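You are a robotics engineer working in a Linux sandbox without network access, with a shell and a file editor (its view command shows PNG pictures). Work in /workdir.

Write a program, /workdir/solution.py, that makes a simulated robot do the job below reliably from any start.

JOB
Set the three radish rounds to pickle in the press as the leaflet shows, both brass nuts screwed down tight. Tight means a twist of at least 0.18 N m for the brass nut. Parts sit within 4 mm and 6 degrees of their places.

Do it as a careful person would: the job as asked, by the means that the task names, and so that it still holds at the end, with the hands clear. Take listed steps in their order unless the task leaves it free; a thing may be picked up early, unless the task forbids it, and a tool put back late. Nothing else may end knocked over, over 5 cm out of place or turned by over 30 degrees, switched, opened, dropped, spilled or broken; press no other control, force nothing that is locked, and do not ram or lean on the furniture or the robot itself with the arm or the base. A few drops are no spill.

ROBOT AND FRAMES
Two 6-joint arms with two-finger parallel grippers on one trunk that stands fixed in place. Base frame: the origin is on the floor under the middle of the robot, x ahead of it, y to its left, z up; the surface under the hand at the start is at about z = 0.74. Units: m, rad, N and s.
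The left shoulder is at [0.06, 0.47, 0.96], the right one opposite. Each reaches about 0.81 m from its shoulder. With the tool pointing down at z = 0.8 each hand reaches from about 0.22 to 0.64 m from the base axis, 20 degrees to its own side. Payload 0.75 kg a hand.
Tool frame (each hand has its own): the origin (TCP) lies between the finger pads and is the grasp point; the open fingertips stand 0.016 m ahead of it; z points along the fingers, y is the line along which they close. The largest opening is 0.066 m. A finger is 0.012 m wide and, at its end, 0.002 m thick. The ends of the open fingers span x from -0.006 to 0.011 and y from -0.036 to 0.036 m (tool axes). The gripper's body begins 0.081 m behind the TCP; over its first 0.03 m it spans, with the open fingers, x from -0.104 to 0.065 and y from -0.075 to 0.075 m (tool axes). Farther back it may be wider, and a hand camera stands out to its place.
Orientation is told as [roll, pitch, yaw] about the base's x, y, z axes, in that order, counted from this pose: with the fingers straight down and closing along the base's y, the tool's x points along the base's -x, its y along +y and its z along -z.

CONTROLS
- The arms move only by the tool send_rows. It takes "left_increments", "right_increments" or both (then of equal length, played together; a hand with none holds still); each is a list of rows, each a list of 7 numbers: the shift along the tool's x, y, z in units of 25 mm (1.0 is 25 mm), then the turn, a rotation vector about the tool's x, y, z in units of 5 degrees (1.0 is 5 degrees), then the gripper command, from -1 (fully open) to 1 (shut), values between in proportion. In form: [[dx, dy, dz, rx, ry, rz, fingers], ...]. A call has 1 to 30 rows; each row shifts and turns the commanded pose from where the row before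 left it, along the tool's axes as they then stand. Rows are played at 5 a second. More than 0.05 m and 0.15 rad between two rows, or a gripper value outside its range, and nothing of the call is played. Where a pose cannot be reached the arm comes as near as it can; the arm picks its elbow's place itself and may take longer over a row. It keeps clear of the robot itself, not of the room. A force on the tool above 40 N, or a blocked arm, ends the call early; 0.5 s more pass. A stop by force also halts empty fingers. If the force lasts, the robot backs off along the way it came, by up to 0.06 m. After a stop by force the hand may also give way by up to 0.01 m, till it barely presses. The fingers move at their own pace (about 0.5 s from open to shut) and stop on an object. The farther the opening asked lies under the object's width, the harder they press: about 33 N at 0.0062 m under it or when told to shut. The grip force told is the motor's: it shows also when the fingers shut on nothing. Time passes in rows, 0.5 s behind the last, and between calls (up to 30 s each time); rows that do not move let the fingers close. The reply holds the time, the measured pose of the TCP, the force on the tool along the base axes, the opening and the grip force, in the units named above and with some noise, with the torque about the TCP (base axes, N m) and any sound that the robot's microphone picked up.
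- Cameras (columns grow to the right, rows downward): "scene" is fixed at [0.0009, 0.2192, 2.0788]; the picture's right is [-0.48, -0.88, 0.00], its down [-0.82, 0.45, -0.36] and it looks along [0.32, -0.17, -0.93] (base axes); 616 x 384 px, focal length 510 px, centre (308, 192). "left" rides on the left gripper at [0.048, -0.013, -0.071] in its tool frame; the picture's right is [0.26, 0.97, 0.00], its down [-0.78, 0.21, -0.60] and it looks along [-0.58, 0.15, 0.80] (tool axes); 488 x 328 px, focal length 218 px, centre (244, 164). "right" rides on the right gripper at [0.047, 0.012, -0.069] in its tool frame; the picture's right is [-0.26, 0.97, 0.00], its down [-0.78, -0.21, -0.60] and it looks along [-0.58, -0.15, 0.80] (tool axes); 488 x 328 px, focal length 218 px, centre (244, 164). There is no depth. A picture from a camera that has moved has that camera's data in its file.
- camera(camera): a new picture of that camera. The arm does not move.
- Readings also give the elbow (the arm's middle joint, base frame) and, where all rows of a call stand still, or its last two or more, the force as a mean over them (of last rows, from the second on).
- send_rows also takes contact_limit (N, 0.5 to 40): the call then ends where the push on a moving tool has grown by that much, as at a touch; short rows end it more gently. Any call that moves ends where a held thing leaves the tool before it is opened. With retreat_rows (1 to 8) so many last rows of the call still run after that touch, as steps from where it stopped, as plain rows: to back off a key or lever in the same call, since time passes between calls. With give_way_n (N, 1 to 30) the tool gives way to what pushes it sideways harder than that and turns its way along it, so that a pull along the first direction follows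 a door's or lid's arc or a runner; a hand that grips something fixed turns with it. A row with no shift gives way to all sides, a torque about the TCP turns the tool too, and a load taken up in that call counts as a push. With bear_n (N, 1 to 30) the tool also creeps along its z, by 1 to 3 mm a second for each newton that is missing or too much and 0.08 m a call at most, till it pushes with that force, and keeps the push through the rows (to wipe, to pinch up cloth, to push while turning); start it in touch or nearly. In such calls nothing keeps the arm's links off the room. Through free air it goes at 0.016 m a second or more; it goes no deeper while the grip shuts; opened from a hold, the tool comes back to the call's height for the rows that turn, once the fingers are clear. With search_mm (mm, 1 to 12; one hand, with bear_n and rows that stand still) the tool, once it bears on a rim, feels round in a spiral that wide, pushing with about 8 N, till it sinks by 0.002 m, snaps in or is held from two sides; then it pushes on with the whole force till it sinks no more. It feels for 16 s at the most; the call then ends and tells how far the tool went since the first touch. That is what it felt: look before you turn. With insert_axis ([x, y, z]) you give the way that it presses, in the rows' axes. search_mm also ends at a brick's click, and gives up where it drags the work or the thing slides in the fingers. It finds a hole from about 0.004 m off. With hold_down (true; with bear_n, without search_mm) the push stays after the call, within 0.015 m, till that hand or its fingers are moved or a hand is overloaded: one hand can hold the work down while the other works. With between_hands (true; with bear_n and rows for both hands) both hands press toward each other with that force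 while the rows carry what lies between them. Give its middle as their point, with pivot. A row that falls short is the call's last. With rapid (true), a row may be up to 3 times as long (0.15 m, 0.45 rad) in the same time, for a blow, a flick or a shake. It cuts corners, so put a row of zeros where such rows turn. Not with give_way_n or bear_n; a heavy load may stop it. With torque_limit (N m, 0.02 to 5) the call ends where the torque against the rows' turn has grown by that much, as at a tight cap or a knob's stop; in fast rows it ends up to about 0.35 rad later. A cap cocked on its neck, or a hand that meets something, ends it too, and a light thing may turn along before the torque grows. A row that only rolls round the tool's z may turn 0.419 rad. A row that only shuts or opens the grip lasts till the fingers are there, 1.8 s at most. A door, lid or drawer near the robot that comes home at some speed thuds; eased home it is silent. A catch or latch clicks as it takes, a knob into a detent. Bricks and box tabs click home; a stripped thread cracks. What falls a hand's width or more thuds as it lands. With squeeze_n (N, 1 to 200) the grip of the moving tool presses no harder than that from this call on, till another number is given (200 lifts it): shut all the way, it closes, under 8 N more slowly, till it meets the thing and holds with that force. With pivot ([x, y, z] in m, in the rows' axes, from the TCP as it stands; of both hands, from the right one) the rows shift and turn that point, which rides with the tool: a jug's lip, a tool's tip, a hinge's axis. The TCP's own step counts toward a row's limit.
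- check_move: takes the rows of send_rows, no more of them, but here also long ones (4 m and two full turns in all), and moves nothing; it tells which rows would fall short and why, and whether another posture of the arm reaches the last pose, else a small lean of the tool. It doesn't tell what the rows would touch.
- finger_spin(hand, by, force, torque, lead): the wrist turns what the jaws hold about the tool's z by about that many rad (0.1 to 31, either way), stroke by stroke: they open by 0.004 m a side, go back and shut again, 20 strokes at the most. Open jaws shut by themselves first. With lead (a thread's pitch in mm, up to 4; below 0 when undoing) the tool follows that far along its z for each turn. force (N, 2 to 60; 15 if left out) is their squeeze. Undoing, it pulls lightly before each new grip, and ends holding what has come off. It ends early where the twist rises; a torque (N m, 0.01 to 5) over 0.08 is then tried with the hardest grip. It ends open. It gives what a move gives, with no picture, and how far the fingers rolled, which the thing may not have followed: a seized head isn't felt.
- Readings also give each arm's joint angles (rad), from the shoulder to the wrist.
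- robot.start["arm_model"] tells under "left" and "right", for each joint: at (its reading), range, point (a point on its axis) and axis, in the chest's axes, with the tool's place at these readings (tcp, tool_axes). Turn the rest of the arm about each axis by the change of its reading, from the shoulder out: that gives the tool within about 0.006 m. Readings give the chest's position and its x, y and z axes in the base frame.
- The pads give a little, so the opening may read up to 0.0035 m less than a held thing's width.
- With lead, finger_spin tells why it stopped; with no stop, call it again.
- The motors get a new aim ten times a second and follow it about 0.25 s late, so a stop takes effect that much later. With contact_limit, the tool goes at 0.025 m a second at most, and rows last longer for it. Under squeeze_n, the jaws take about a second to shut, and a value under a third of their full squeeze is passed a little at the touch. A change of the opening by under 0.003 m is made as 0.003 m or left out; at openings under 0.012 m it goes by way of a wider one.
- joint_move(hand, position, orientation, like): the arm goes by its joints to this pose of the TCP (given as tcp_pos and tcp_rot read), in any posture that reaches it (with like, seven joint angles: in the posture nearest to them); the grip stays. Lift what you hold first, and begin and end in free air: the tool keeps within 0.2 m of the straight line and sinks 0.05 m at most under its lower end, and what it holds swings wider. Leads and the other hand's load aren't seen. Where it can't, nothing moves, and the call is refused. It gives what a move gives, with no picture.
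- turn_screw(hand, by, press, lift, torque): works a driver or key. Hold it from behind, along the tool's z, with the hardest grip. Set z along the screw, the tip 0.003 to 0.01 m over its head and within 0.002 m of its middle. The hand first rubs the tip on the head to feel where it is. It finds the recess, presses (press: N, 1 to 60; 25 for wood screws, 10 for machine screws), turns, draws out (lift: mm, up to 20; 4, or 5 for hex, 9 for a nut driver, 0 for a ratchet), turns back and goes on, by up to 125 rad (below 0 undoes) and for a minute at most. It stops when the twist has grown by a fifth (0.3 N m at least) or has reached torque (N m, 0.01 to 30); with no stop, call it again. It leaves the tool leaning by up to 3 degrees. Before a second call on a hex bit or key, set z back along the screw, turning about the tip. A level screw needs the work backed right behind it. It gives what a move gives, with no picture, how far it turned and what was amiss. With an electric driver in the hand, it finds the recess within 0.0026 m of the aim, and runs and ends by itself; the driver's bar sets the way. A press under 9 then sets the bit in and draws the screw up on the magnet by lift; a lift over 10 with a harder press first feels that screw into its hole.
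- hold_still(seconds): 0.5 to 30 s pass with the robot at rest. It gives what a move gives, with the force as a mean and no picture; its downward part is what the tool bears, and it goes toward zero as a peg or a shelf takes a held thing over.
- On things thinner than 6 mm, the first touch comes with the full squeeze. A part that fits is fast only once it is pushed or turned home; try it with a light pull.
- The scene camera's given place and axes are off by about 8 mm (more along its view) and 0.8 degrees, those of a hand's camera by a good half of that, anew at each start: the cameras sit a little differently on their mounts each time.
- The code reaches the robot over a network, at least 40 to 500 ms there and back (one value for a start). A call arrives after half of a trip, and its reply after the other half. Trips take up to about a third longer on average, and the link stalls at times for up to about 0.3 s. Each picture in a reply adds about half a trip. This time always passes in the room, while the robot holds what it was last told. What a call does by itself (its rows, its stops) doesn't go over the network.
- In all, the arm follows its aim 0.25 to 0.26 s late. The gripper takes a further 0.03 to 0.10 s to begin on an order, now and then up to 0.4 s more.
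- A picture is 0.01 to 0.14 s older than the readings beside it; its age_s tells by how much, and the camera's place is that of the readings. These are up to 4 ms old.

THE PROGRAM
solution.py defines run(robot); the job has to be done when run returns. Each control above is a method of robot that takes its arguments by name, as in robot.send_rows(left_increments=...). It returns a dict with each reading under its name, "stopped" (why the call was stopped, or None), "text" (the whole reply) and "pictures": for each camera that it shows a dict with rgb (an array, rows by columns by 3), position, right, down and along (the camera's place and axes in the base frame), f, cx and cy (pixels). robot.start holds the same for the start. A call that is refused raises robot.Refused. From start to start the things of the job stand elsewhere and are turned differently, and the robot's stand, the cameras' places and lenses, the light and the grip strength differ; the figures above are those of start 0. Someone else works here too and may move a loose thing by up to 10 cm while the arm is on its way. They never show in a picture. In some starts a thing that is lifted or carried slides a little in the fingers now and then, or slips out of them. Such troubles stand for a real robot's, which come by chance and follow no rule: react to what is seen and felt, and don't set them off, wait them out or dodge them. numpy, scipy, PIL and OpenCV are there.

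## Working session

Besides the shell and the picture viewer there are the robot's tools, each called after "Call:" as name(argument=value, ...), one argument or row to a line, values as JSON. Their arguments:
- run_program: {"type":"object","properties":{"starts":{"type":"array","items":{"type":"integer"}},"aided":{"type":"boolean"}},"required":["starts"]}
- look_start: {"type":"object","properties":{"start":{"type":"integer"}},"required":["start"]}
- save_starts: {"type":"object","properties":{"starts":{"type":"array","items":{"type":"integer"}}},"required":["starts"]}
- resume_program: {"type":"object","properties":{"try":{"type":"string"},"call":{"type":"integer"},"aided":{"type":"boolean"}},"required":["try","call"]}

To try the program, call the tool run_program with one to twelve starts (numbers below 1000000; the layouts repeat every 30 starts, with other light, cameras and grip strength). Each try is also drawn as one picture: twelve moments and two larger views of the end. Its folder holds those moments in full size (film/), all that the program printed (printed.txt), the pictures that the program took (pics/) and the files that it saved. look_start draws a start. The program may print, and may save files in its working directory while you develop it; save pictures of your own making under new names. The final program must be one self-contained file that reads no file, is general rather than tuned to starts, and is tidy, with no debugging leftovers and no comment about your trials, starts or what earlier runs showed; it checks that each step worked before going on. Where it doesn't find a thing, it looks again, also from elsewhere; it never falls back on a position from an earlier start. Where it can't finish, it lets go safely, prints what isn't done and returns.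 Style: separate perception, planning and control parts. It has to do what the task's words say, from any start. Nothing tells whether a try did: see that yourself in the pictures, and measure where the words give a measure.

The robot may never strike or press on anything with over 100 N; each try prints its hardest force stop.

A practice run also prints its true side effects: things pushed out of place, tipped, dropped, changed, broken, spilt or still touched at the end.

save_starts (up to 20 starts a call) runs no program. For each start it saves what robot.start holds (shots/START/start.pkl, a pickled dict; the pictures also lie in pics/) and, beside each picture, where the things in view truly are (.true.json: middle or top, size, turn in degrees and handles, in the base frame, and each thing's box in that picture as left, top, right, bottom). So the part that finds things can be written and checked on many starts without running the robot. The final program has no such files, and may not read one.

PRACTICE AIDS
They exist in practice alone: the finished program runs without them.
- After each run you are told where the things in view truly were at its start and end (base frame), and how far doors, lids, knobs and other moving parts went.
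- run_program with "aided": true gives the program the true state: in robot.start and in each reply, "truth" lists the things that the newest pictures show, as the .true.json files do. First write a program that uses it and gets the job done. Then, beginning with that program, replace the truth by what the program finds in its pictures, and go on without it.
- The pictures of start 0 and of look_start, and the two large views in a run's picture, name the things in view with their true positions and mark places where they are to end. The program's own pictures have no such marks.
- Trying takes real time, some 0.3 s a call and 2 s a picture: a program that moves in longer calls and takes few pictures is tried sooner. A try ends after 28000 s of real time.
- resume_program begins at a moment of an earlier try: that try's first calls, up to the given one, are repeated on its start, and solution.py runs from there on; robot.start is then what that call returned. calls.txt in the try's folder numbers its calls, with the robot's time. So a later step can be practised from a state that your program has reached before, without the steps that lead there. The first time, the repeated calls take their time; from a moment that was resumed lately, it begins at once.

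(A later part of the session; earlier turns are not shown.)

```bash
cd /workdir && cat dev/ed.py dev/go.sh dev/build.sh dev/rec.py dev/j1.py dev/sum.py; cat src/00_head.py src/10_geometry.py
```

```text
def sub(p,a,b,n=1):
    p='/workdir/'+p; s=open(p).read(); assert a in s,(p,a); open(p,'w').write(s.replace(a,b) if n==0 else s.replace(a,b,n))
def between(p,a,b,new):
    p='/workdir/'+p; s=open(p).read(); i=s.index(a); j=s.index(b,i+1) if b else len(s); open(p,'w').write(s[:i]+new+s[j:])
#!/bin/bash
# go.sh [upto] [run call]
cd /workdir; R=None; [ -n "$2" ] && R="'/workdir/$(ls runs/$2*/cp$3.pkl)'"
printf "\nRESUME=$R\nUPTO=${1:-9}\n" > tmp/opt.py; dev/build.sh dev/rec.py tmp/opt.py dev/j1.py
#!/bin/bash
# usage: build.sh [dev file]  -> solution.py (src + optional dev tail)
cd /workdir; cat src/*.py "$@" > solution.py; python -m py_compile solution.py && wc -l solution.py

import pickle, time, traceback
MAX_SETBACKS=5
np.set_printoptions(suppress=True,precision=1,linewidth=200)
class Recorder:
    def __init__(s,robot): s._r=robot; s.start=robot.start; s.Refused=robot.Refused; s.log=[('start',{},robot.start)]; s.out=open('dev.txt','w'); s.truth=robot.start.get('truth'); s.t=0; s.n=0; s.fits=[]
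    def __getattr__(s,name):
        if name.startswith('__'): raise AttributeError(name)
        def call(**kw):
            rep=getattr(s._r,name)(**kw); s.n+=1; s.log.append((name,kw,{k:v for k,v in dict(rep).items() if k!='pictures' or name=='camera'})); s.truth=rep.get('truth') or s.truth; s.t=rep.get('t',s.t); return rep
        return call
    def P(s,*a): print(f'[{s.n} {s.t:.0f}s]',*a,file=s.out,flush=True)
    def save(s,**extra): pickle.dump(dict(log=s.log,fits=s.fits,**extra),open('log.pkl','wb'))
_SH={'press tub':TUB,'drain grid':GRID,'radish round':RADISH,'pressing plate':PLATE,'cross bar':BAR,'brass nut':NUT,'small cutting board':BOARD}
def instrument(robot):
    G=globals(); P=robot.P; old_fit=G['fit']
    def fit_(picture,shape,prior,cov,others=(),tries=3):
        s=old_fit(picture,shape,prior,cov,others,tries)
        if picture.rgb.shape[0]==328 and shape.name!='fingers' and abs(picture.place[2,3])>.1:
            d=difference(prior,s.pose); tr=[t for t in robot.truth or [] if _SH.get(t['name']) is shape]; e=''
            if tr:
                c=apply(s.pose,[0,0,shape.corners[:,2].max()/2]); t=min(tr,key=lambda t:np.linalg.norm(c-t['centre'])); e=f"err {(c-t['centre'])*1e3} yaw {math.degrees(wrap(yaw_of(s.pose)-math.radians(t['yaw']),math.pi)) if shape.symmetry else 0:.1f} tilt {math.degrees(tilt_of(s.pose)):.1f}/{t.get('tilt')}"
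            robot.fits.append(dict(n=robot.n,place=picture.place,lens=picture.lens,blocked=np.packbits(picture.blocked),shape=shape.name,prior=prior,cov=cov,pose=s.pose,others=[(a.name,b) for a,b in others],truth=robot.truth))
            P('   fit',shape.name[:5],f'{s.support:.2f}/{s.count:.0f}',d[:3]*1e3,np.degrees(d[3:]),e)
        return s
    G['fit']=fit_
    for name in ('settle','descend'):
        def wrapm(old,name=name):
            def f(self,goal,*a,**k):
                n=robot.n; r=old(self,goal,*a,**k); P('  ',name,self.hand[0],robot.n-n,np.array(self.miss(goal))*1e3,r.moment if r is not None else '',self.__dict__.pop('strides','')); return r
            return f
        setattr(Arm,name,wrapm(getattr(Arm,name)))
    for name in ('roll',):
        def wrapm(old,name=name):
            def f(self,*a,**k):
                T=self.tool; r=old(self,*a,**k); (abs(a[0])>.1 and (a[0]<0 or not r)) or P('  ',name,round(a[0],2),'moved',(self.tool-T)[:3,3]*1e3,'q6',round(self.rolled,2),'lag',round(SIDE[self.hand]*joints_for(self.hand,self.command)[5]-self.rolled,3),'F',self.reply[self.hand+'_ft_force'],'M',self.reply[self.hand+'_moment'][2],'open',round(self.opening*1e3,1),'|',(self.reply['stopped'] or '')[:90],[l for l in self.reply['text'].split('\n') if 'heard' in l],'| true',true_nuts(robot)); return r
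            return f
        setattr(Arm,name,wrapm(getattr(Arm,name)))
    old_pr=Arm.press
    def pr(self,path,start=None):
        r=old_pr(self,path,start)
        if start is not None: self.strides=self.__dict__.get('strides','')+f" {np.linalg.norm((self.tool-forward(self.hand,path[-1]))[:2,3])*1e3:.1f}/{self.borne:.0f}"
        return r
    Arm.press=pr
    old_h=G['hole_heights']
    def hh(b,a): r=old_h(b,a); P('   holes',np.array(r)*1e3,[(apply(inverse(b.world.tub.pose)@a.load.pose@p,[0,0,0])*1e3)[:2] for p in POST_PLACES]); return r
    G['hole_heights']=hh
    old_w=G['wring']
    def wr(a): r=old_w(a); P('wrung',round(r,2)); return r
    G['wring']=wr
    old_r=Job.recover
    def recover(self,why): P('SETBACK',why); robot.setbacks=getattr(robot,'_r') and robot.__dict__.get('setbacks',0)+1; assert robot.setbacks<=MAX_SETBACKS; old_r(self,why)
    Job.recover=recover
    old_f=Arm.set_fingers
    def sf(self,o,**k):
        n=robot.n; old_f(self,o,**k)
        if robot.n>n and o<.066: P('   fingers',round(o*1e3),'->',round(self.opening*1e3,1),self.reply[self.hand+'_gripper_force'])
    Arm.set_fingers=sf
    old_p=Job.perform
    def perform(self,m):
        checkpoint(self,robot)
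        if isinstance(m,Carry): P('CARRY',m.thing.shape.name,m.hand,'lean',round(math.degrees(math.asin(-m.grip[2,0]))),'merit',round(m.merit,1),m.thing.position[:2]*1e3,'->',m.seat.name if m.seat else m.target[:2,3]*1e3)
        elif isinstance(m,Slide): P('SLIDE',m.thing.shape.name,m.hand,round(math.degrees(math.acos(-m.press[2,2]))),m.thing.position[:2]*1e3,m.shift[:2]*1e3)
        elif isinstance(m,Centring): P('CENTRE',m.hand,round(math.degrees(math.acos(-m.press[2,2]))),m.seat.name,apply(inverse(self.world.tub.pose),m.thing.position)*1e3)
        else: P('DRAG',m.hand,m.shift[:2]*1e3)
        old_p(self,m)
        if isinstance(m,(Carry,Centring)) and m.seat and m.thing.seat is not None: P('  SEAT est',(m.thing.seat-m.seat.pose)[:3,3]*1e3,'true',true_seats(robot,self.world,m.thing.shape))
    Job.perform=perform
def true_seats(robot,W,shape):
    tub=[t for t in robot.truth or [] if t['name']=='press tub']
    if not tub: return None
    y=math.radians(tub[0]['yaw']); y+=math.pi*(math.cos(y-yaw_of(W.tub.pose))<0); V=inverse(flat_pose(*tub[0]['centre'][:2],y))
    return [((apply(V,t['centre'])-[0,0,shape.size[2]/2])*1e3,t.get('tilt')) for t in robot.truth if _SH.get(t['name']) is shape and np.linalg.norm(apply(V,t['centre'])[:2]/[.125,.05])<1]
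def survey_errors(robot,W):
    return [round(min([np.linalg.norm(t.position[:2]-u['centre'][:2])*1e3 for u in robot.truth or [] if _SH.get(u['name']) is t.shape],default=-1)) for t in W.things if t.pose is not None]
def true_nuts(robot):
    tub=[t for t in robot.truth or [] if t['name']=='press tub']
    return tub and [((np.array(t['centre'])-[*tub[0]['centre'][:2],.749])*1e3,t['yaw'],t.get('tilt')) for t in robot.truth if t['name']=='brass nut' and t['centre'][2]>.8]+[tub[0]['yaw']]+[(t['foot_top_z'],t['tilt']) for t in robot.truth if t['name']=='cross bar']
def checkpoint(job,robot):
    b=job.bench; W=b.world
    pickle.dump(dict(arms={h:{k:(v and tuple(v) if k=='shot' else v if k not in('load',) else v and W.things.index(v)) for k,v in a.__dict__.items() if k not in('robot','model','reply')} for h,a in b.arms.items()},errors={h:m.errors for h,m in b.models.items()},
        things=[(t.pose,t.seat) for t in W.things],extra=[{k:v for k,v in t.__dict__.items() if k not in('shape','pose','seat')} for t in W.things],planner={k:v for k,v in job.planner.__dict__.items() if k not in('world','models')},bare=W.bare,clutter=W.clutter,parked=b.parked,correction=b.correction,board_moved=job.planner.board_moved,n=robot.n),open(f'cp{robot.n}.pkl','wb'))
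def restore(job,robot,path):
    d=pickle.load(open(path,'rb')); b=job.bench; W=b.world
    for h,a in b.arms.items():
        a.__dict__.update(d['arms'][h]); a.model.errors=d['errors'][h]; a.shot=Shot(*a.shot)
        if a.load is not None: a.load=W.things[a.load]
    for t,(p,s) in zip(W.things,d['things']): t.pose,t.seat=p,s
    for t,e in zip(W.things,d.get('extra',[])): t.__dict__.update(e)
    job.planner.__dict__.update(d.get('planner',{}))
    W.bare,W.clutter,b.parked,b.correction,job.planner.board_moved=d['bare'],d['clutter'],d['parked'],d['correction'],d['board_moved']; robot.n=d['n']
def run(robot):
    robot=Recorder(robot); instrument(robot); job=Job(robot); P=robot.P; off=0
    try:
        if RESUME: restore(job,robot,RESUME); off=robot.n
        else: job.bench.calibrate(); job.bench.survey(); P('surveyed',[t.shape.name for t in job.world.things if t.pose is None],survey_errors(robot,job.world))
        seats=[GRID_SEAT,*RADISH_SEATS,PLATE_SEAT,BAR_SEAT,*NUT_SEATS]
        for s in seats[:UPTO]: job.fill(s)
        checkpoint(job,robot); job.free_hands(); job.bench.overview(); P('END',[(s.name[:3],true_seats(robot,job.world,s)) for s in (GRID,RADISH,PLATE,BAR,NUT)])
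    except Exception: P(traceback.format_exc()[-900:])
    finally: robot.save(errors={h:m.errors for h,m in job.bench.models.items()},offset=off)
import sys,glob,re
# sum.py RUN... : one block per try with the moves, setbacks and seat errors
for run in sys.argv[1:]:
  for f in sorted(glob.glob(f'/workdir/runs/{run}*/dev.txt')):
    L=open(f).read().split('\n'); out=[]
    for l in L:
        m=re.match(r'\[(\d+) (\d+)s\] (.*)',l)
        if not m:
            if l.strip(): out.append('\n  !'+l[:160])
            continue
        n,t,b=m.groups(); w=b.split()
        if w[0]=='CARRY': out.append(f'{n}:{w[1][:3]}{"" if "->" in b and "[" not in b.split("->")[1] else ">"}')
        elif w[0] in('SLIDE',): out.append(f'{n}:slide-{w[1][:3]}')
        elif w[0]=='CENTRE': out.append(f'{n}:CENTRE')
        elif w[0]=='DRAG': out.append(f'{n}:drag')
        elif w[0]=='SETBACK': out.append(f'\n  **{n} {b[8:120]}**')
        elif w[0]=='surveyed': out.append(b)
        elif w[0]=='END': out.append(f'\n  END {t}s '+re.sub(r'\s+',' ',re.sub(r"array|[\[\](),']",' ',b[4:])))
        elif w[0]=='wrung': out.append(f'M{w[1]}')
        elif w[0]=='Traceback': out.append('\n  !'+b)
    print(f.split('/')[-2],*out)
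"""Assemble the pickle press: grid, three radish rounds, plate, cross bar and two nuts.

The file has five parts: geometry, models, perception, planning and control, and the job,
which strings them together in the order of the leaflet.
"""
import contextlib
import functools
import itertools
import math
from collections import namedtuple

import cv2
import numpy as np
from scipy.spatial.transform import Rotation


# ======================================================================================
# Geometry: poses are 4 x 4 matrices, lengths are in metres
# ======================================================================================

MM = 0.001
UP = np.array([0.0, 0.0, 1.0])
TABLE_Z = 0.74


def matrices(rows):
    """One matrix or a stack of them, from entries that are numbers or arrays."""
    return np.moveaxis(np.array(rows), (0, 1), (-2, -1))


def rot_y(a):
    c, s = np.cos(a), np.sin(a)
    return matrices([[c, 0 * c, s], [0 * c, 0 * c + 1, 0 * c], [-s, 0 * c, c]])


def rot_z(a):
    c, s = np.cos(a), np.sin(a)
    return matrices([[c, -s, 0 * c], [s, c, 0 * c], [0 * c, 0 * c, 0 * c + 1]])


def rot_exp(vector):
    return cv2.Rodrigues(np.array(vector, float))[0]


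def rot_log(matrix):
    return Rotation.from_matrix(matrix).as_rotvec()


def pose(position=(0, 0, 0), rotation=np.eye(3)):
    T = np.zeros((*np.shape(position)[:-1], 4, 4))
    T[..., :3, :3], T[..., :3, 3], T[..., 3, 3] = rotation, position, 1.0
    return T


def flat_pose(x, y, yaw, z=TABLE_Z):
    return pose((x, y, z), rot_z(yaw))


def turn_pose(yaw):
    return pose(rotation=rot_z(yaw))


def inverse(T):
    return pose(-T[:3, :3].T @ T[:3, 3], T[:3, :3].T)


def apply(T, points):
    return np.asarray(points) @ T[:3, :3].T + T[:3, 3]


def apply_all(poses, points):
    return points @ poses[..., :3, :3].swapaxes(-1, -2) + poses[..., None, :3, 3]


def shifted(T, offset):
    """One pose or a stack of poses, moved by one offset or a stack of offsets."""
    change = np.zeros((*np.shape(offset)[:-1], 4, 4))
    change[..., :3, 3] = offset
    return T + change


def raised(T, height):
    return shifted(T, height * UP)


def nudged(T, step):
    """T after a shift and a rotation vector, both along its own axes."""
    return T @ pose(step[:3], rot_exp(step[3:6]))


def difference(A, B):
    """The step for which nudged(A, step) is B."""
    D = inverse(A) @ B
    return np.r_[D[:3, 3], rot_log(D[:3, :3])]


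def blend(A, B, share):
    return nudged(A, share * difference(A, B))


def yaw_of(T):
    return math.atan2(T[1, 0], T[0, 0])


def tilt_of(T):
    return math.acos(min(1.0, max(-1.0, T[2, 2])))


def wrap(angle, period=2 * math.pi):
    return (angle + period / 2) % period - period / 2


def unit(vectors):
    vectors = np.asarray(vectors, float)
    return vectors / np.maximum(np.linalg.norm(vectors, axis=-1, keepdims=True), 1e-12)


def heading(angle):
    return np.array([math.cos(angle), math.sin(angle), 0.0])


def spread(shift_mm, turn_deg):
    """Covariance of a pose, along its own axes, from its standard deviations."""
    return np.diag(np.r_[np.ones(3) * shift_mm * MM, np.radians(np.ones(3) * turn_deg)] ** 2)
```

```bash
cd /workdir && cat src/20_parts.py src/30_fitting.py
```

```text
# ======================================================================================
# Models: the parts (sizes in mm, origin in the middle of the underside, x lengthwise)
# ======================================================================================

# Kinds of edge: of a block, of a drum, of a patch, of one that shows only from near, and a line.
CORNER, OUTLINE, MARK, FINE_MARK, RIDGE = range(5)

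# A cue, reckoned from the logarithms of the colours, is high on the thing.
CUES = {
    "blue": lambda r, g, b: np.clip(b - (r + g) / 2, -0.3, 1.0),
    "brown": lambda r, g, b: np.clip(r - g, 0.0, 0.5),
    "green": lambda r, g, b: np.clip(g - (r + b) / 2, 0.1, 0.7),
    "bright green": lambda r, g, b: np.clip(1.14 * g - 0.36 * r - 0.43 * b, 1.5, 3.0),
    "tan": lambda r, g, b: np.clip(np.minimum(r - 0.3 * g - 0.7 * b, 0.85 - 1.5 * (r - g)), 0.03, 0.5),
    "gold": lambda r, g, b: np.clip(np.minimum(0.5 * r + 0.3 * g - 0.8 * b, 3 * g - 2 * r - b), 0.2, 1.0),
    "white": lambda r, g, b: np.clip(0.3 * r + 1.2 * b, 5.0, 9.0),
    "dark": lambda r, g, b: -0.4 * (r + g) - 0.2 * b,
    "mirror": lambda r, g, b: 0 * r,
}
POST_X = 108.3
CUE_NAMES = list(CUES)
SLAB_AXES = np.array([[1, 0, 0], [0, 1, 0], [0, 0, 1], [1, 1, 0], [1, -1, 0]], float)
SLAB_AXES /= np.linalg.norm(SLAB_AXES, axis=1, keepdims=True)


def rectangle(length, width, spacing, margin=1.5):
    """Points round a rectangle, and their outward normals."""
    points, normals = [], []
    for (nx, ny), (reach, span) in zip(((1, 0), (0, 1), (-1, 0), (0, -1)),
                                       itertools.cycle(((length, width), (width, length)))):
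        run = max(span / 2 - margin, 0)
        for along in np.linspace(-run, run, 1 + round(2 * run / spacing)):
            points.append((nx * reach / 2 - ny * along, ny * reach / 2 + nx * along, 0))
            normals.append((nx, ny, 0))
    return np.array(points, float), np.array(normals, float)


def circle(diameter, count):
    normals = np.array([heading(2 * math.pi * k / count) for k in range(count)])
    return normals * diameter / 2, normals


class Shape:
    """Upright blocks and drums, with the edges by which a camera can place them."""

    def __init__(self, name, symmetry):
        self.name = name
        self.symmetry = symmetry  # turn about z that leaves it the same; 0 if it is round
        self.centres, self.slabs, self.footprints, self._edges = [], [], [], []

    def line(self, points, tangents, face, other, cue, kind, solid=-1):
        tags = np.tile([CUE_NAMES.index(cue), kind, solid], (len(points), 1))
        columns = np.broadcast_arrays(points * MM, tangents, face, other)
        self._edges.append(np.hstack([*columns, tags]))

    def _solid(self, at, height, slabs, corners, walls, ring, cue, kind):
        at, index = np.array(at, float), len(self.centres)
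        self.centres.append((at + UP * height / 2) * MM)
        self.slabs.append(np.array(slabs) * MM)
        self.footprints.append(np.vstack([corners + at, corners + at + UP * height]) * MM)
        if cue is None:
            return
        points, normals = ring
        for level, face in ((0, -UP), (height, UP)):
            self.line(points + at + UP * level, np.cross(UP, normals), face, normals, cue, kind, index)
        rise = np.arange(2.5, height - 2, 3.5)[:, None] * UP
        for k, corner in enumerate(corners):
            self.line(corner + at + rise, UP, walls[k], walls[(k + 1) % len(walls)], cue, kind, index)

    def block(self, at, length, width, height, cue=None, spacing=4):
        corners = np.array([[1, 1, 0], [-1, 1, 0], [-1, -1, 0], [1, -1, 0]]) * [length, width, 0]
        slabs = length / 2, width / 2, height / 2, length + width, length + width
        self._solid(at, height, slabs, corners / 2, circle(1, 4)[1],
                    rectangle(length, width, spacing), cue, CORNER)

    def drum(self, at, diameter, height, cue=None):
        ring = circle(diameter, 36)
        corners = ring[0] @ rot_z(math.pi / 36).T
        slabs = np.array([diameter, diameter, height, diameter, diameter]) / 2
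        self._solid(at, height, slabs, corners, ring[1], ring, cue, OUTLINE)

    def patch(self, at, ring, cue, kind=MARK):
        """The border of a level patch on the first solid; the cue falls along the ring's normals."""
        self.line(ring[0] + at, np.cross(UP, ring[1]), UP, ring[1], cue, kind, 0)

    def top_at(self, point):
        """Height of the highest broad face over a point; 0 beside the shape."""
        within = (np.abs(point - self.centres) < self.slabs[:, :3])[:, :2].all(1)
        within &= self.slabs[:, :2].min(1) > 0.008
        return max((self.centres[:, 2] + self.slabs[:, 2])[within], default=0.0)

    def finish(self):
        table = np.vstack(self._edges)
        self.point, self.tangent, self.face, self.other = np.split(table[:, :12], 4, axis=1)
        self.cue, self.kind, self.solid = table[:, 12:].astype(int).T
        self.centres, self.slabs = np.array(self.centres), np.array(self.slabs)
        self.corners = np.vstack(self.footprints) if self.footprints else self.point
        self.size = np.r_[np.ptp(self.corners[:, :2], axis=0), self.corners[:, 2].max()]
        return self


def tub_shape():
    shape = Shape("tub", math.pi)
    shape.block((0, 0, 0), 250, 116, 14, "brown", spacing=5)
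    shape.block((0, 0, 14), 171, 82, 8)
    for side in (-1, 1):
        shape.block((0, side * 43, 14), 178, 3.5, 52)
        shape.block((side * 87.3, 0, 14), 3.5, 89, 52)
        for bottom, top, diameter in ((14, 87, 18), (87, 117.3, 7)):
            shape.drum((side * POST_X, 0, bottom), diameter, top - bottom)
        shape.patch((side * POST_X, 0, 87), circle(18, 20), "mirror")
        shape.patch((side * POST_X, 0, 117.3), circle(6.1, 10), "mirror", FINE_MARK)
    points, normals = rectangle(174.2, 85.5, 4, margin=7)
    shape.line(points + UP * 65.2, np.cross(UP, normals), UP, normals, "blue", RIDGE)
    return shape.finish()


def grid_shape():
    shape = Shape("grid", math.pi)
    shape.block((0, 0, 0), 166, 78, 5, "green", spacing=3)
    for side in (-1, 1):
        shape.block((side * 28, 0, 5), 4, 72, 18, "green", spacing=3)
    points, normals = circle(5, 4)
    for bay, x, y in itertools.product((-56, 0, 56), (-13, 0, 13), (-24, -8, 8, 24)):
        shape.patch((bay + x, y, 5), (points, -normals), "bright green", FINE_MARK)
    return shape.finish()


def radish_shape():
    shape = Shape("radish round", 0)
    shape.drum((0, 0, 0.5), 46, 20.5, "mirror")
    shape.patch((0, 0, 22), circle(44.4, 48), "white")
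    return shape.finish()


def plate_shape():
    shape = Shape("plate", math.pi)
    shape.block((0, 0, 0), 164, 76, 10, "tan", spacing=3)
    shape.block((0, 0, 10), 70, 26, 30, "tan", spacing=3)
    return shape.finish()


def bar_shape():
    shape = Shape("bar", math.pi)
    shape.block((0, 0, 0), 250, 32, 16, "brown", spacing=3)
    for side in (-1, 1):
        shape.patch((side * POST_X, 0, 16), circle(9.5, 16), "mirror")
    return shape.finish()


def nut_shape():
    shape = Shape("nut", 0)
    shape.drum((0, 0, 2.3), 27.7, 13.2, "gold")
    shape.patch((0, 0, 16.3), circle(8.9, 20), "dark")
    return shape.finish()


def post_shape():
    shape = Shape("post", 0)
    shape.drum((0, 0, 14), 18, 73, "mirror")
    return shape.finish()


def board_shape():
    shape = Shape("cutting board", math.pi)
    shape.block((0, 0, 0), 200, 66, 6, "blue")
    return shape.finish()


TUB, GRID, RADISH, PLATE = tub_shape(), grid_shape(), radish_shape(), plate_shape()
BAR, NUT, POST, BOARD = bar_shape(), nut_shape(), post_shape(), board_shape()
POST_PLACES = [pose((side * POST_X * MM, 0, 0)) for side in (-1, 1)]


# ======================================================================================
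# Perception: fitting a shape to the edges in a picture
# ======================================================================================

NEAR = 0.2
Matches = namedtuple("Matches", "index pixel normal worth crease tried")
Sighting = namedtuple("Sighting", "pose support count matches")


def sample(image, pixels):
    pixels = pixels.astype(np.float32)
    return cv2.remap(image, pixels[..., 0], pixels[..., 1], cv2.INTER_LINEAR,
                     borderMode=cv2.BORDER_REPLICATE)


class Picture:
    """A picture with the place and lens of its camera."""

    def __init__(self, rgb, place, lens):
        self.rgb = np.asarray(rgb, np.float32)
        self.place, self.lens = place, np.array(lens, float)
        self.blocked = np.zeros(self.rgb.shape[:2], np.uint8)
        self.blocked[:2], self.blocked[-2:], self.blocked[:, :2], self.blocked[:, -2:] = 1, 1, 1, 1
        self._logs, self._cues = cv2.split(np.log(self.rgb + 8)), {}

    def cue(self, name):
        if name not in self._cues:
            self._cues[name] = CUES[name](*self._logs)
        return self._cues[name]

    def pixels(self, points):
        """Pixels of points that are given along the camera's axes."""
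        return points[..., :2] / np.maximum(points[..., 2:], 0.002) * self.lens[0] + self.lens[1:]

    def project(self, T, points):
        return self.pixels(apply(inverse(self.place) @ T, points))

    def block(self, T, hulls, margin):
        """Leave out the part of the picture that these convex hulls cover."""
        for hull in hulls:
            outline = cv2.convexHull(np.clip(self.project(T, hull), -9000, 9000).astype(np.int32))
            cv2.fillConvexPoly(self.blocked, outline, 1)
            cv2.polylines(self.blocked, [outline], True, 1, 2 * margin)

    def is_clear(self, pixels):
        return sample(self.blocked, pixels.reshape(1, -1, 2)).reshape(pixels.shape[:-1]) == 0


def crossings(shape, origin, targets):
    """Where rays from origin (0) through targets (1) enter and leave each solid."""
    start = (origin - shape.centres) @ SLAB_AXES.T
    pace = ((targets - origin) @ SLAB_AXES.T)[:, None] + 1e-12
    first, second = (-shape.slabs - start) / pace, (shape.slabs - start) / pace
    return np.minimum(first, second).max(2), np.maximum(first, second).min(2)


def visible_edges(picture, shape, T, others):
    """Indices of the edge points that the picture should show, and which of them are creases.

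    A crease has the thing itself on both sides.
    """
    view = inverse(T) @ picture.place
    eye = view[:3, 3]
    sight = unit(eye - shape.point)
    facing, other = (shape.face * sight).sum(1), (shape.other * sight).sum(1)
    creases = (shape.kind == CORNER) & (np.minimum(facing, other) > 0.08)
    seen = np.where(shape.kind <= OUTLINE, facing * other < 0, facing > 0.15) | creases
    depth = (shape.point - eye) @ view[:3, 2]
    seen &= (depth > 0.02) & ((depth < NEAR) | (shape.kind != FINE_MARK))
    index = np.flatnonzero(seen & picture.is_clear(picture.project(T, shape.point)))
    if len(shape.centres) and len(index):
        enter, leave = crossings(shape, eye, shape.point[index] + 0.0005 * shape.face[index])
        hits = (enter < leave) & (leave > 0) & (np.arange(len(shape.centres)) != shape.solid[index, None])
        creases[index] |= hits.any(1) & (shape.kind[index] <= OUTLINE)
        index = index[~(hits & (enter < 0.99)).any(1)]
    index = index[~creases[index] | (depth[index] < 2 * NEAR)]
    for other_shape, other_pose in others:
        relative = inverse(other_pose) @ T
        enter, leave = crossings(other_shape, apply(relative, eye),
                                 apply(relative, shape.point[index]))
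        index = index[~((enter < leave) & (leave > 0) & (enter < 0.97)).any(1)]
    return index, creases[index]


def telling_edges(picture, shape, T, others):
    index, creases = visible_edges(picture, shape, T, others)
    return index[~creases]


def edge_frames(picture, shape, T, index):
    """Pixels of edge points, and the directions in which they lead off the thing."""
    points = shape.point[index]
    pixels = picture.project(T, points)
    along = unit(picture.project(T, points + 1e-4 * shape.tangent[index]) - pixels)
    outward = shape.other[index] + shape.face[index] * (shape.kind[index, None] <= OUTLINE)
    normals = along[:, ::-1] * [-1, 1]
    flip = ((picture.project(T, points + 1e-4 * outward) - pixels) * normals).sum(1) < 0
    return pixels, np.where(flip[:, None], -normals, normals)


def edge_jacobian(picture, T, points, normals):
    """How far edge points move across their edges (pixels) when T is nudged."""
    relative = inverse(picture.place) @ T
    seen = apply(relative, points)
    depth = np.maximum(seen[:, 2:], 0.002)
    pull = np.c_[normals, -(normals * seen[:, :2]).sum(1, keepdims=True) / depth]
    pull = pull * picture.lens[0] / depth @ relative[:3, :3]
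    return np.c_[pull, np.cross(points, pull)]


def smoothed(profiles, sigma):
    return cv2.GaussianBlur(profiles, (int(sigma * 6) | 1, 1), sigma, borderType=cv2.BORDER_REPLICATE)


def edge_profiles(picture, shape, index, pixels, normals, steps):
    """Along a line across each edge point: its cue's strength, plain contrast, and the colours."""
    lines = pixels[:, None] + steps[:, None] * normals[:, None]
    aside = (normals[:, ::-1] * [-1.2, 1.2])[:, None]

    def read(image, rows):
        return sum(sample(image, lines[rows] + k * aside[rows]) for k in (-1, 0, 1)) / 3

    def fall(values):
        return -5 * np.gradient(smoothed(values, 1.6), axis=1)

    ridges, strength = shape.kind[index, None] == RIDGE, np.zeros(lines.shape[:2], np.float32)
    for cue in np.unique(shape.cue[index]):
        rows = shape.cue[index] == cue
        values = read(picture.cue(CUE_NAMES[cue]), rows)
        strength[rows] = np.where(ridges[rows], 2 * (smoothed(values, 2.5) - smoothed(values, 7)), fall(values))
    colours = read(picture.rgb, slice(None))
    contrast = np.linalg.norm(fall(np.log(colours + 20)), axis=2)
    clear = cv2.dilate(sample(picture.blocked, lines), np.ones((1, 5), np.uint8)) == 0
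    return strength * clear, contrast * clear, colours


def peak_merits(strength, least, offsets):
    """Peaks of the profiles, the strong and the near ones first; offsets are in standard deviations."""
    peaks = (strength >= np.roll(strength, 1, 1)) & (strength >= np.roll(strength, -1, 1))
    peaks &= (strength > least) & (np.abs(offsets) <= 2.5)
    return peaks * np.sqrt(np.abs(strength)) * np.exp(-0.25 * offsets ** 2)


def match_edges(picture, shape, T, covariance, others):
    """Look across each visible edge point, as far as the pose is in doubt, for its edge.

    Where glare or shade hides the thing's colour, any sharp edge will do, but is worth less.
    """
    index, creases = visible_edges(picture, shape, T, others)
    if not len(index):
        return Matches(index, np.zeros((0, 2)), np.zeros((0, 2)), np.zeros(0), creases, 0)
    pixels, normals = edge_frames(picture, shape, T, index)
    J = edge_jacobian(picture, T, shape.point[index], normals)
    doubt = np.clip(np.sqrt(((J @ covariance) * J).sum(1)), 1.0, 12.0)[:, None]
    half = int(5 * doubt.max()) + 10
    steps = np.arange(-half, half + 1) * 0.5
    strength, contrast, colours = edge_profiles(picture, shape, index, pixels, normals, steps)
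    merit = peak_merits(strength, 0.07, steps / doubt)
    typical = merit.any(1) & ~creases
    contrast *= creases[:, None] | (strength > -0.07) & (shape.kind[index, None] != RIDGE)
    merit = np.where(typical[:, None], merit, peak_merits(contrast, 0.18, steps / doubt))
    rows = np.flatnonzero(merit.any(1))
    around = (rows[:, None], merit[rows].argmax(1)[:, None] + np.arange(-4, 5))
    # A step lies where the colour changes fastest, a ridge where the cue is strongest.
    colours, strength = colours[around], strength[around]
    jump = colours[:, -2:].mean(1) - colours[:, :2].mean(1)
    change = np.gradient((colours * jump[:, None]).sum(2), axis=1)
    weights = np.where(shape.kind[index[rows], None] == RIDGE, strength, change)
    weights = np.maximum(weights - 0.3 * weights.max(1, keepdims=True), 1e-6)
    offsets = (weights * steps[around[1]]).sum(1) / weights.sum(1)
    found = pixels[rows] + offsets[:, None] * normals[rows]
    tried = np.where(shape.cue[index] == CUE_NAMES.index("mirror"), 0.5, 1.0)[~creases].sum()
    return Matches(index[rows], found, normals[rows], np.where(typical[rows], 1.0, 0.6), creases[rows], tried)


def misfit(picture, shape, T, matches):
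    gaps = picture.project(T, shape.point[matches.index]) - matches.pixel
    return (gaps * matches.normal).sum(1)


def refine(picture, shape, T, prior, covariance, others, doubt):
    """Pull T onto the edges, with a search that narrows from doubt down to a pixel."""
    stiffness = np.linalg.inv(covariance)
    for share in (1.0, 0.6, 0.35, 0.2, 0.1, 0.03, 0.0):
        matches = match_edges(picture, shape, T, doubt * share ** 2, others)
        points = shape.point[matches.index]
        for _ in range(3):
            J = edge_jacobian(picture, T, points, matches.normal)
            gaps = misfit(picture, shape, T, matches)
            scale = 0.6 + 0.7 * share * np.sqrt(((J @ doubt) * J).sum(1)).clip(0, 12)
            weights = matches.worth ** 2 / (scale ** 2 + gaps ** 2)
            information = J.T @ (J * weights[:, None])
            pull = J.T @ (weights * gaps) + stiffness @ difference(prior, T)
            T = nudged(T, -np.linalg.solve(information + stiffness, pull))
    worth = matches.worth * (np.abs(misfit(picture, shape, T, matches)) < 1.3)
    return Sighting(T, worth[~matches.crease].sum() / max(matches.tried, 1), worth.sum(), matches)


def likely_poses(picture, shape, prior, covariance, others, keep):
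    """Among many poses drawn round the prior, those under which most edges show."""
    index = telling_edges(picture, shape, prior, others)
    if len(index) < 8:
        return []
    index = index[::1 + len(index) // 90]
    _, normals = edge_frames(picture, shape, prior, index)
    steps = np.random.default_rng(0).multivariate_normal(np.zeros(6), covariance, 4000) * 1.2
    turns = Rotation.from_rotvec(steps[:, 3:]).as_matrix()
    pixels = picture.project(prior, shape.point[index] @ turns.transpose(0, 2, 1) + steps[:, None, :3])
    scores = np.zeros(pixels.shape[:2])
    for cue, kind in set(zip(shape.cue[index], shape.kind[index] == RIDGE)):
        columns = (shape.cue[index] == cue) & ((shape.kind[index] == RIDGE) == kind)
        image = cv2.GaussianBlur(picture.cue(CUE_NAMES[cue]), (0, 0), 2.5)
        at, across = pixels[:, columns], 4 * normals[columns]
        inner, outer = sample(image, at - across), sample(image, at + across)
        rise = 4 * (sample(image, at) - (inner + outer) / 2) if kind else inner - outer
        scores[:, columns] = np.clip(rise, -0.1, 0.2)
    totals = (scores * (sample(picture.blocked, pixels) == 0)).sum(1)
    chosen = []
    for k in np.argsort(-totals)[:200]:
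        if len(chosen) < keep and all(np.abs(pixels[k] - pixels[j]).mean() > 4 for j in chosen):
            chosen.append(k)
    return [nudged(prior, steps[k]) for k in chosen]


def fit(picture, shape, prior, covariance, others=(), tries=3):
    """The pose near the prior that the picture supports best."""
    sightings = [refine(picture, shape, prior, prior, covariance, others, covariance)]
    for T in likely_poses(picture, shape, prior, covariance, others, tries):
        sightings.append(refine(picture, shape, T, prior, covariance, others, covariance / 6))

    def merit(sighting):
        step = difference(prior, sighting.pose)
        return sighting.count * (0.5 + sighting.support) - step @ np.linalg.solve(covariance, step)

    return max(sightings, key=merit)
```

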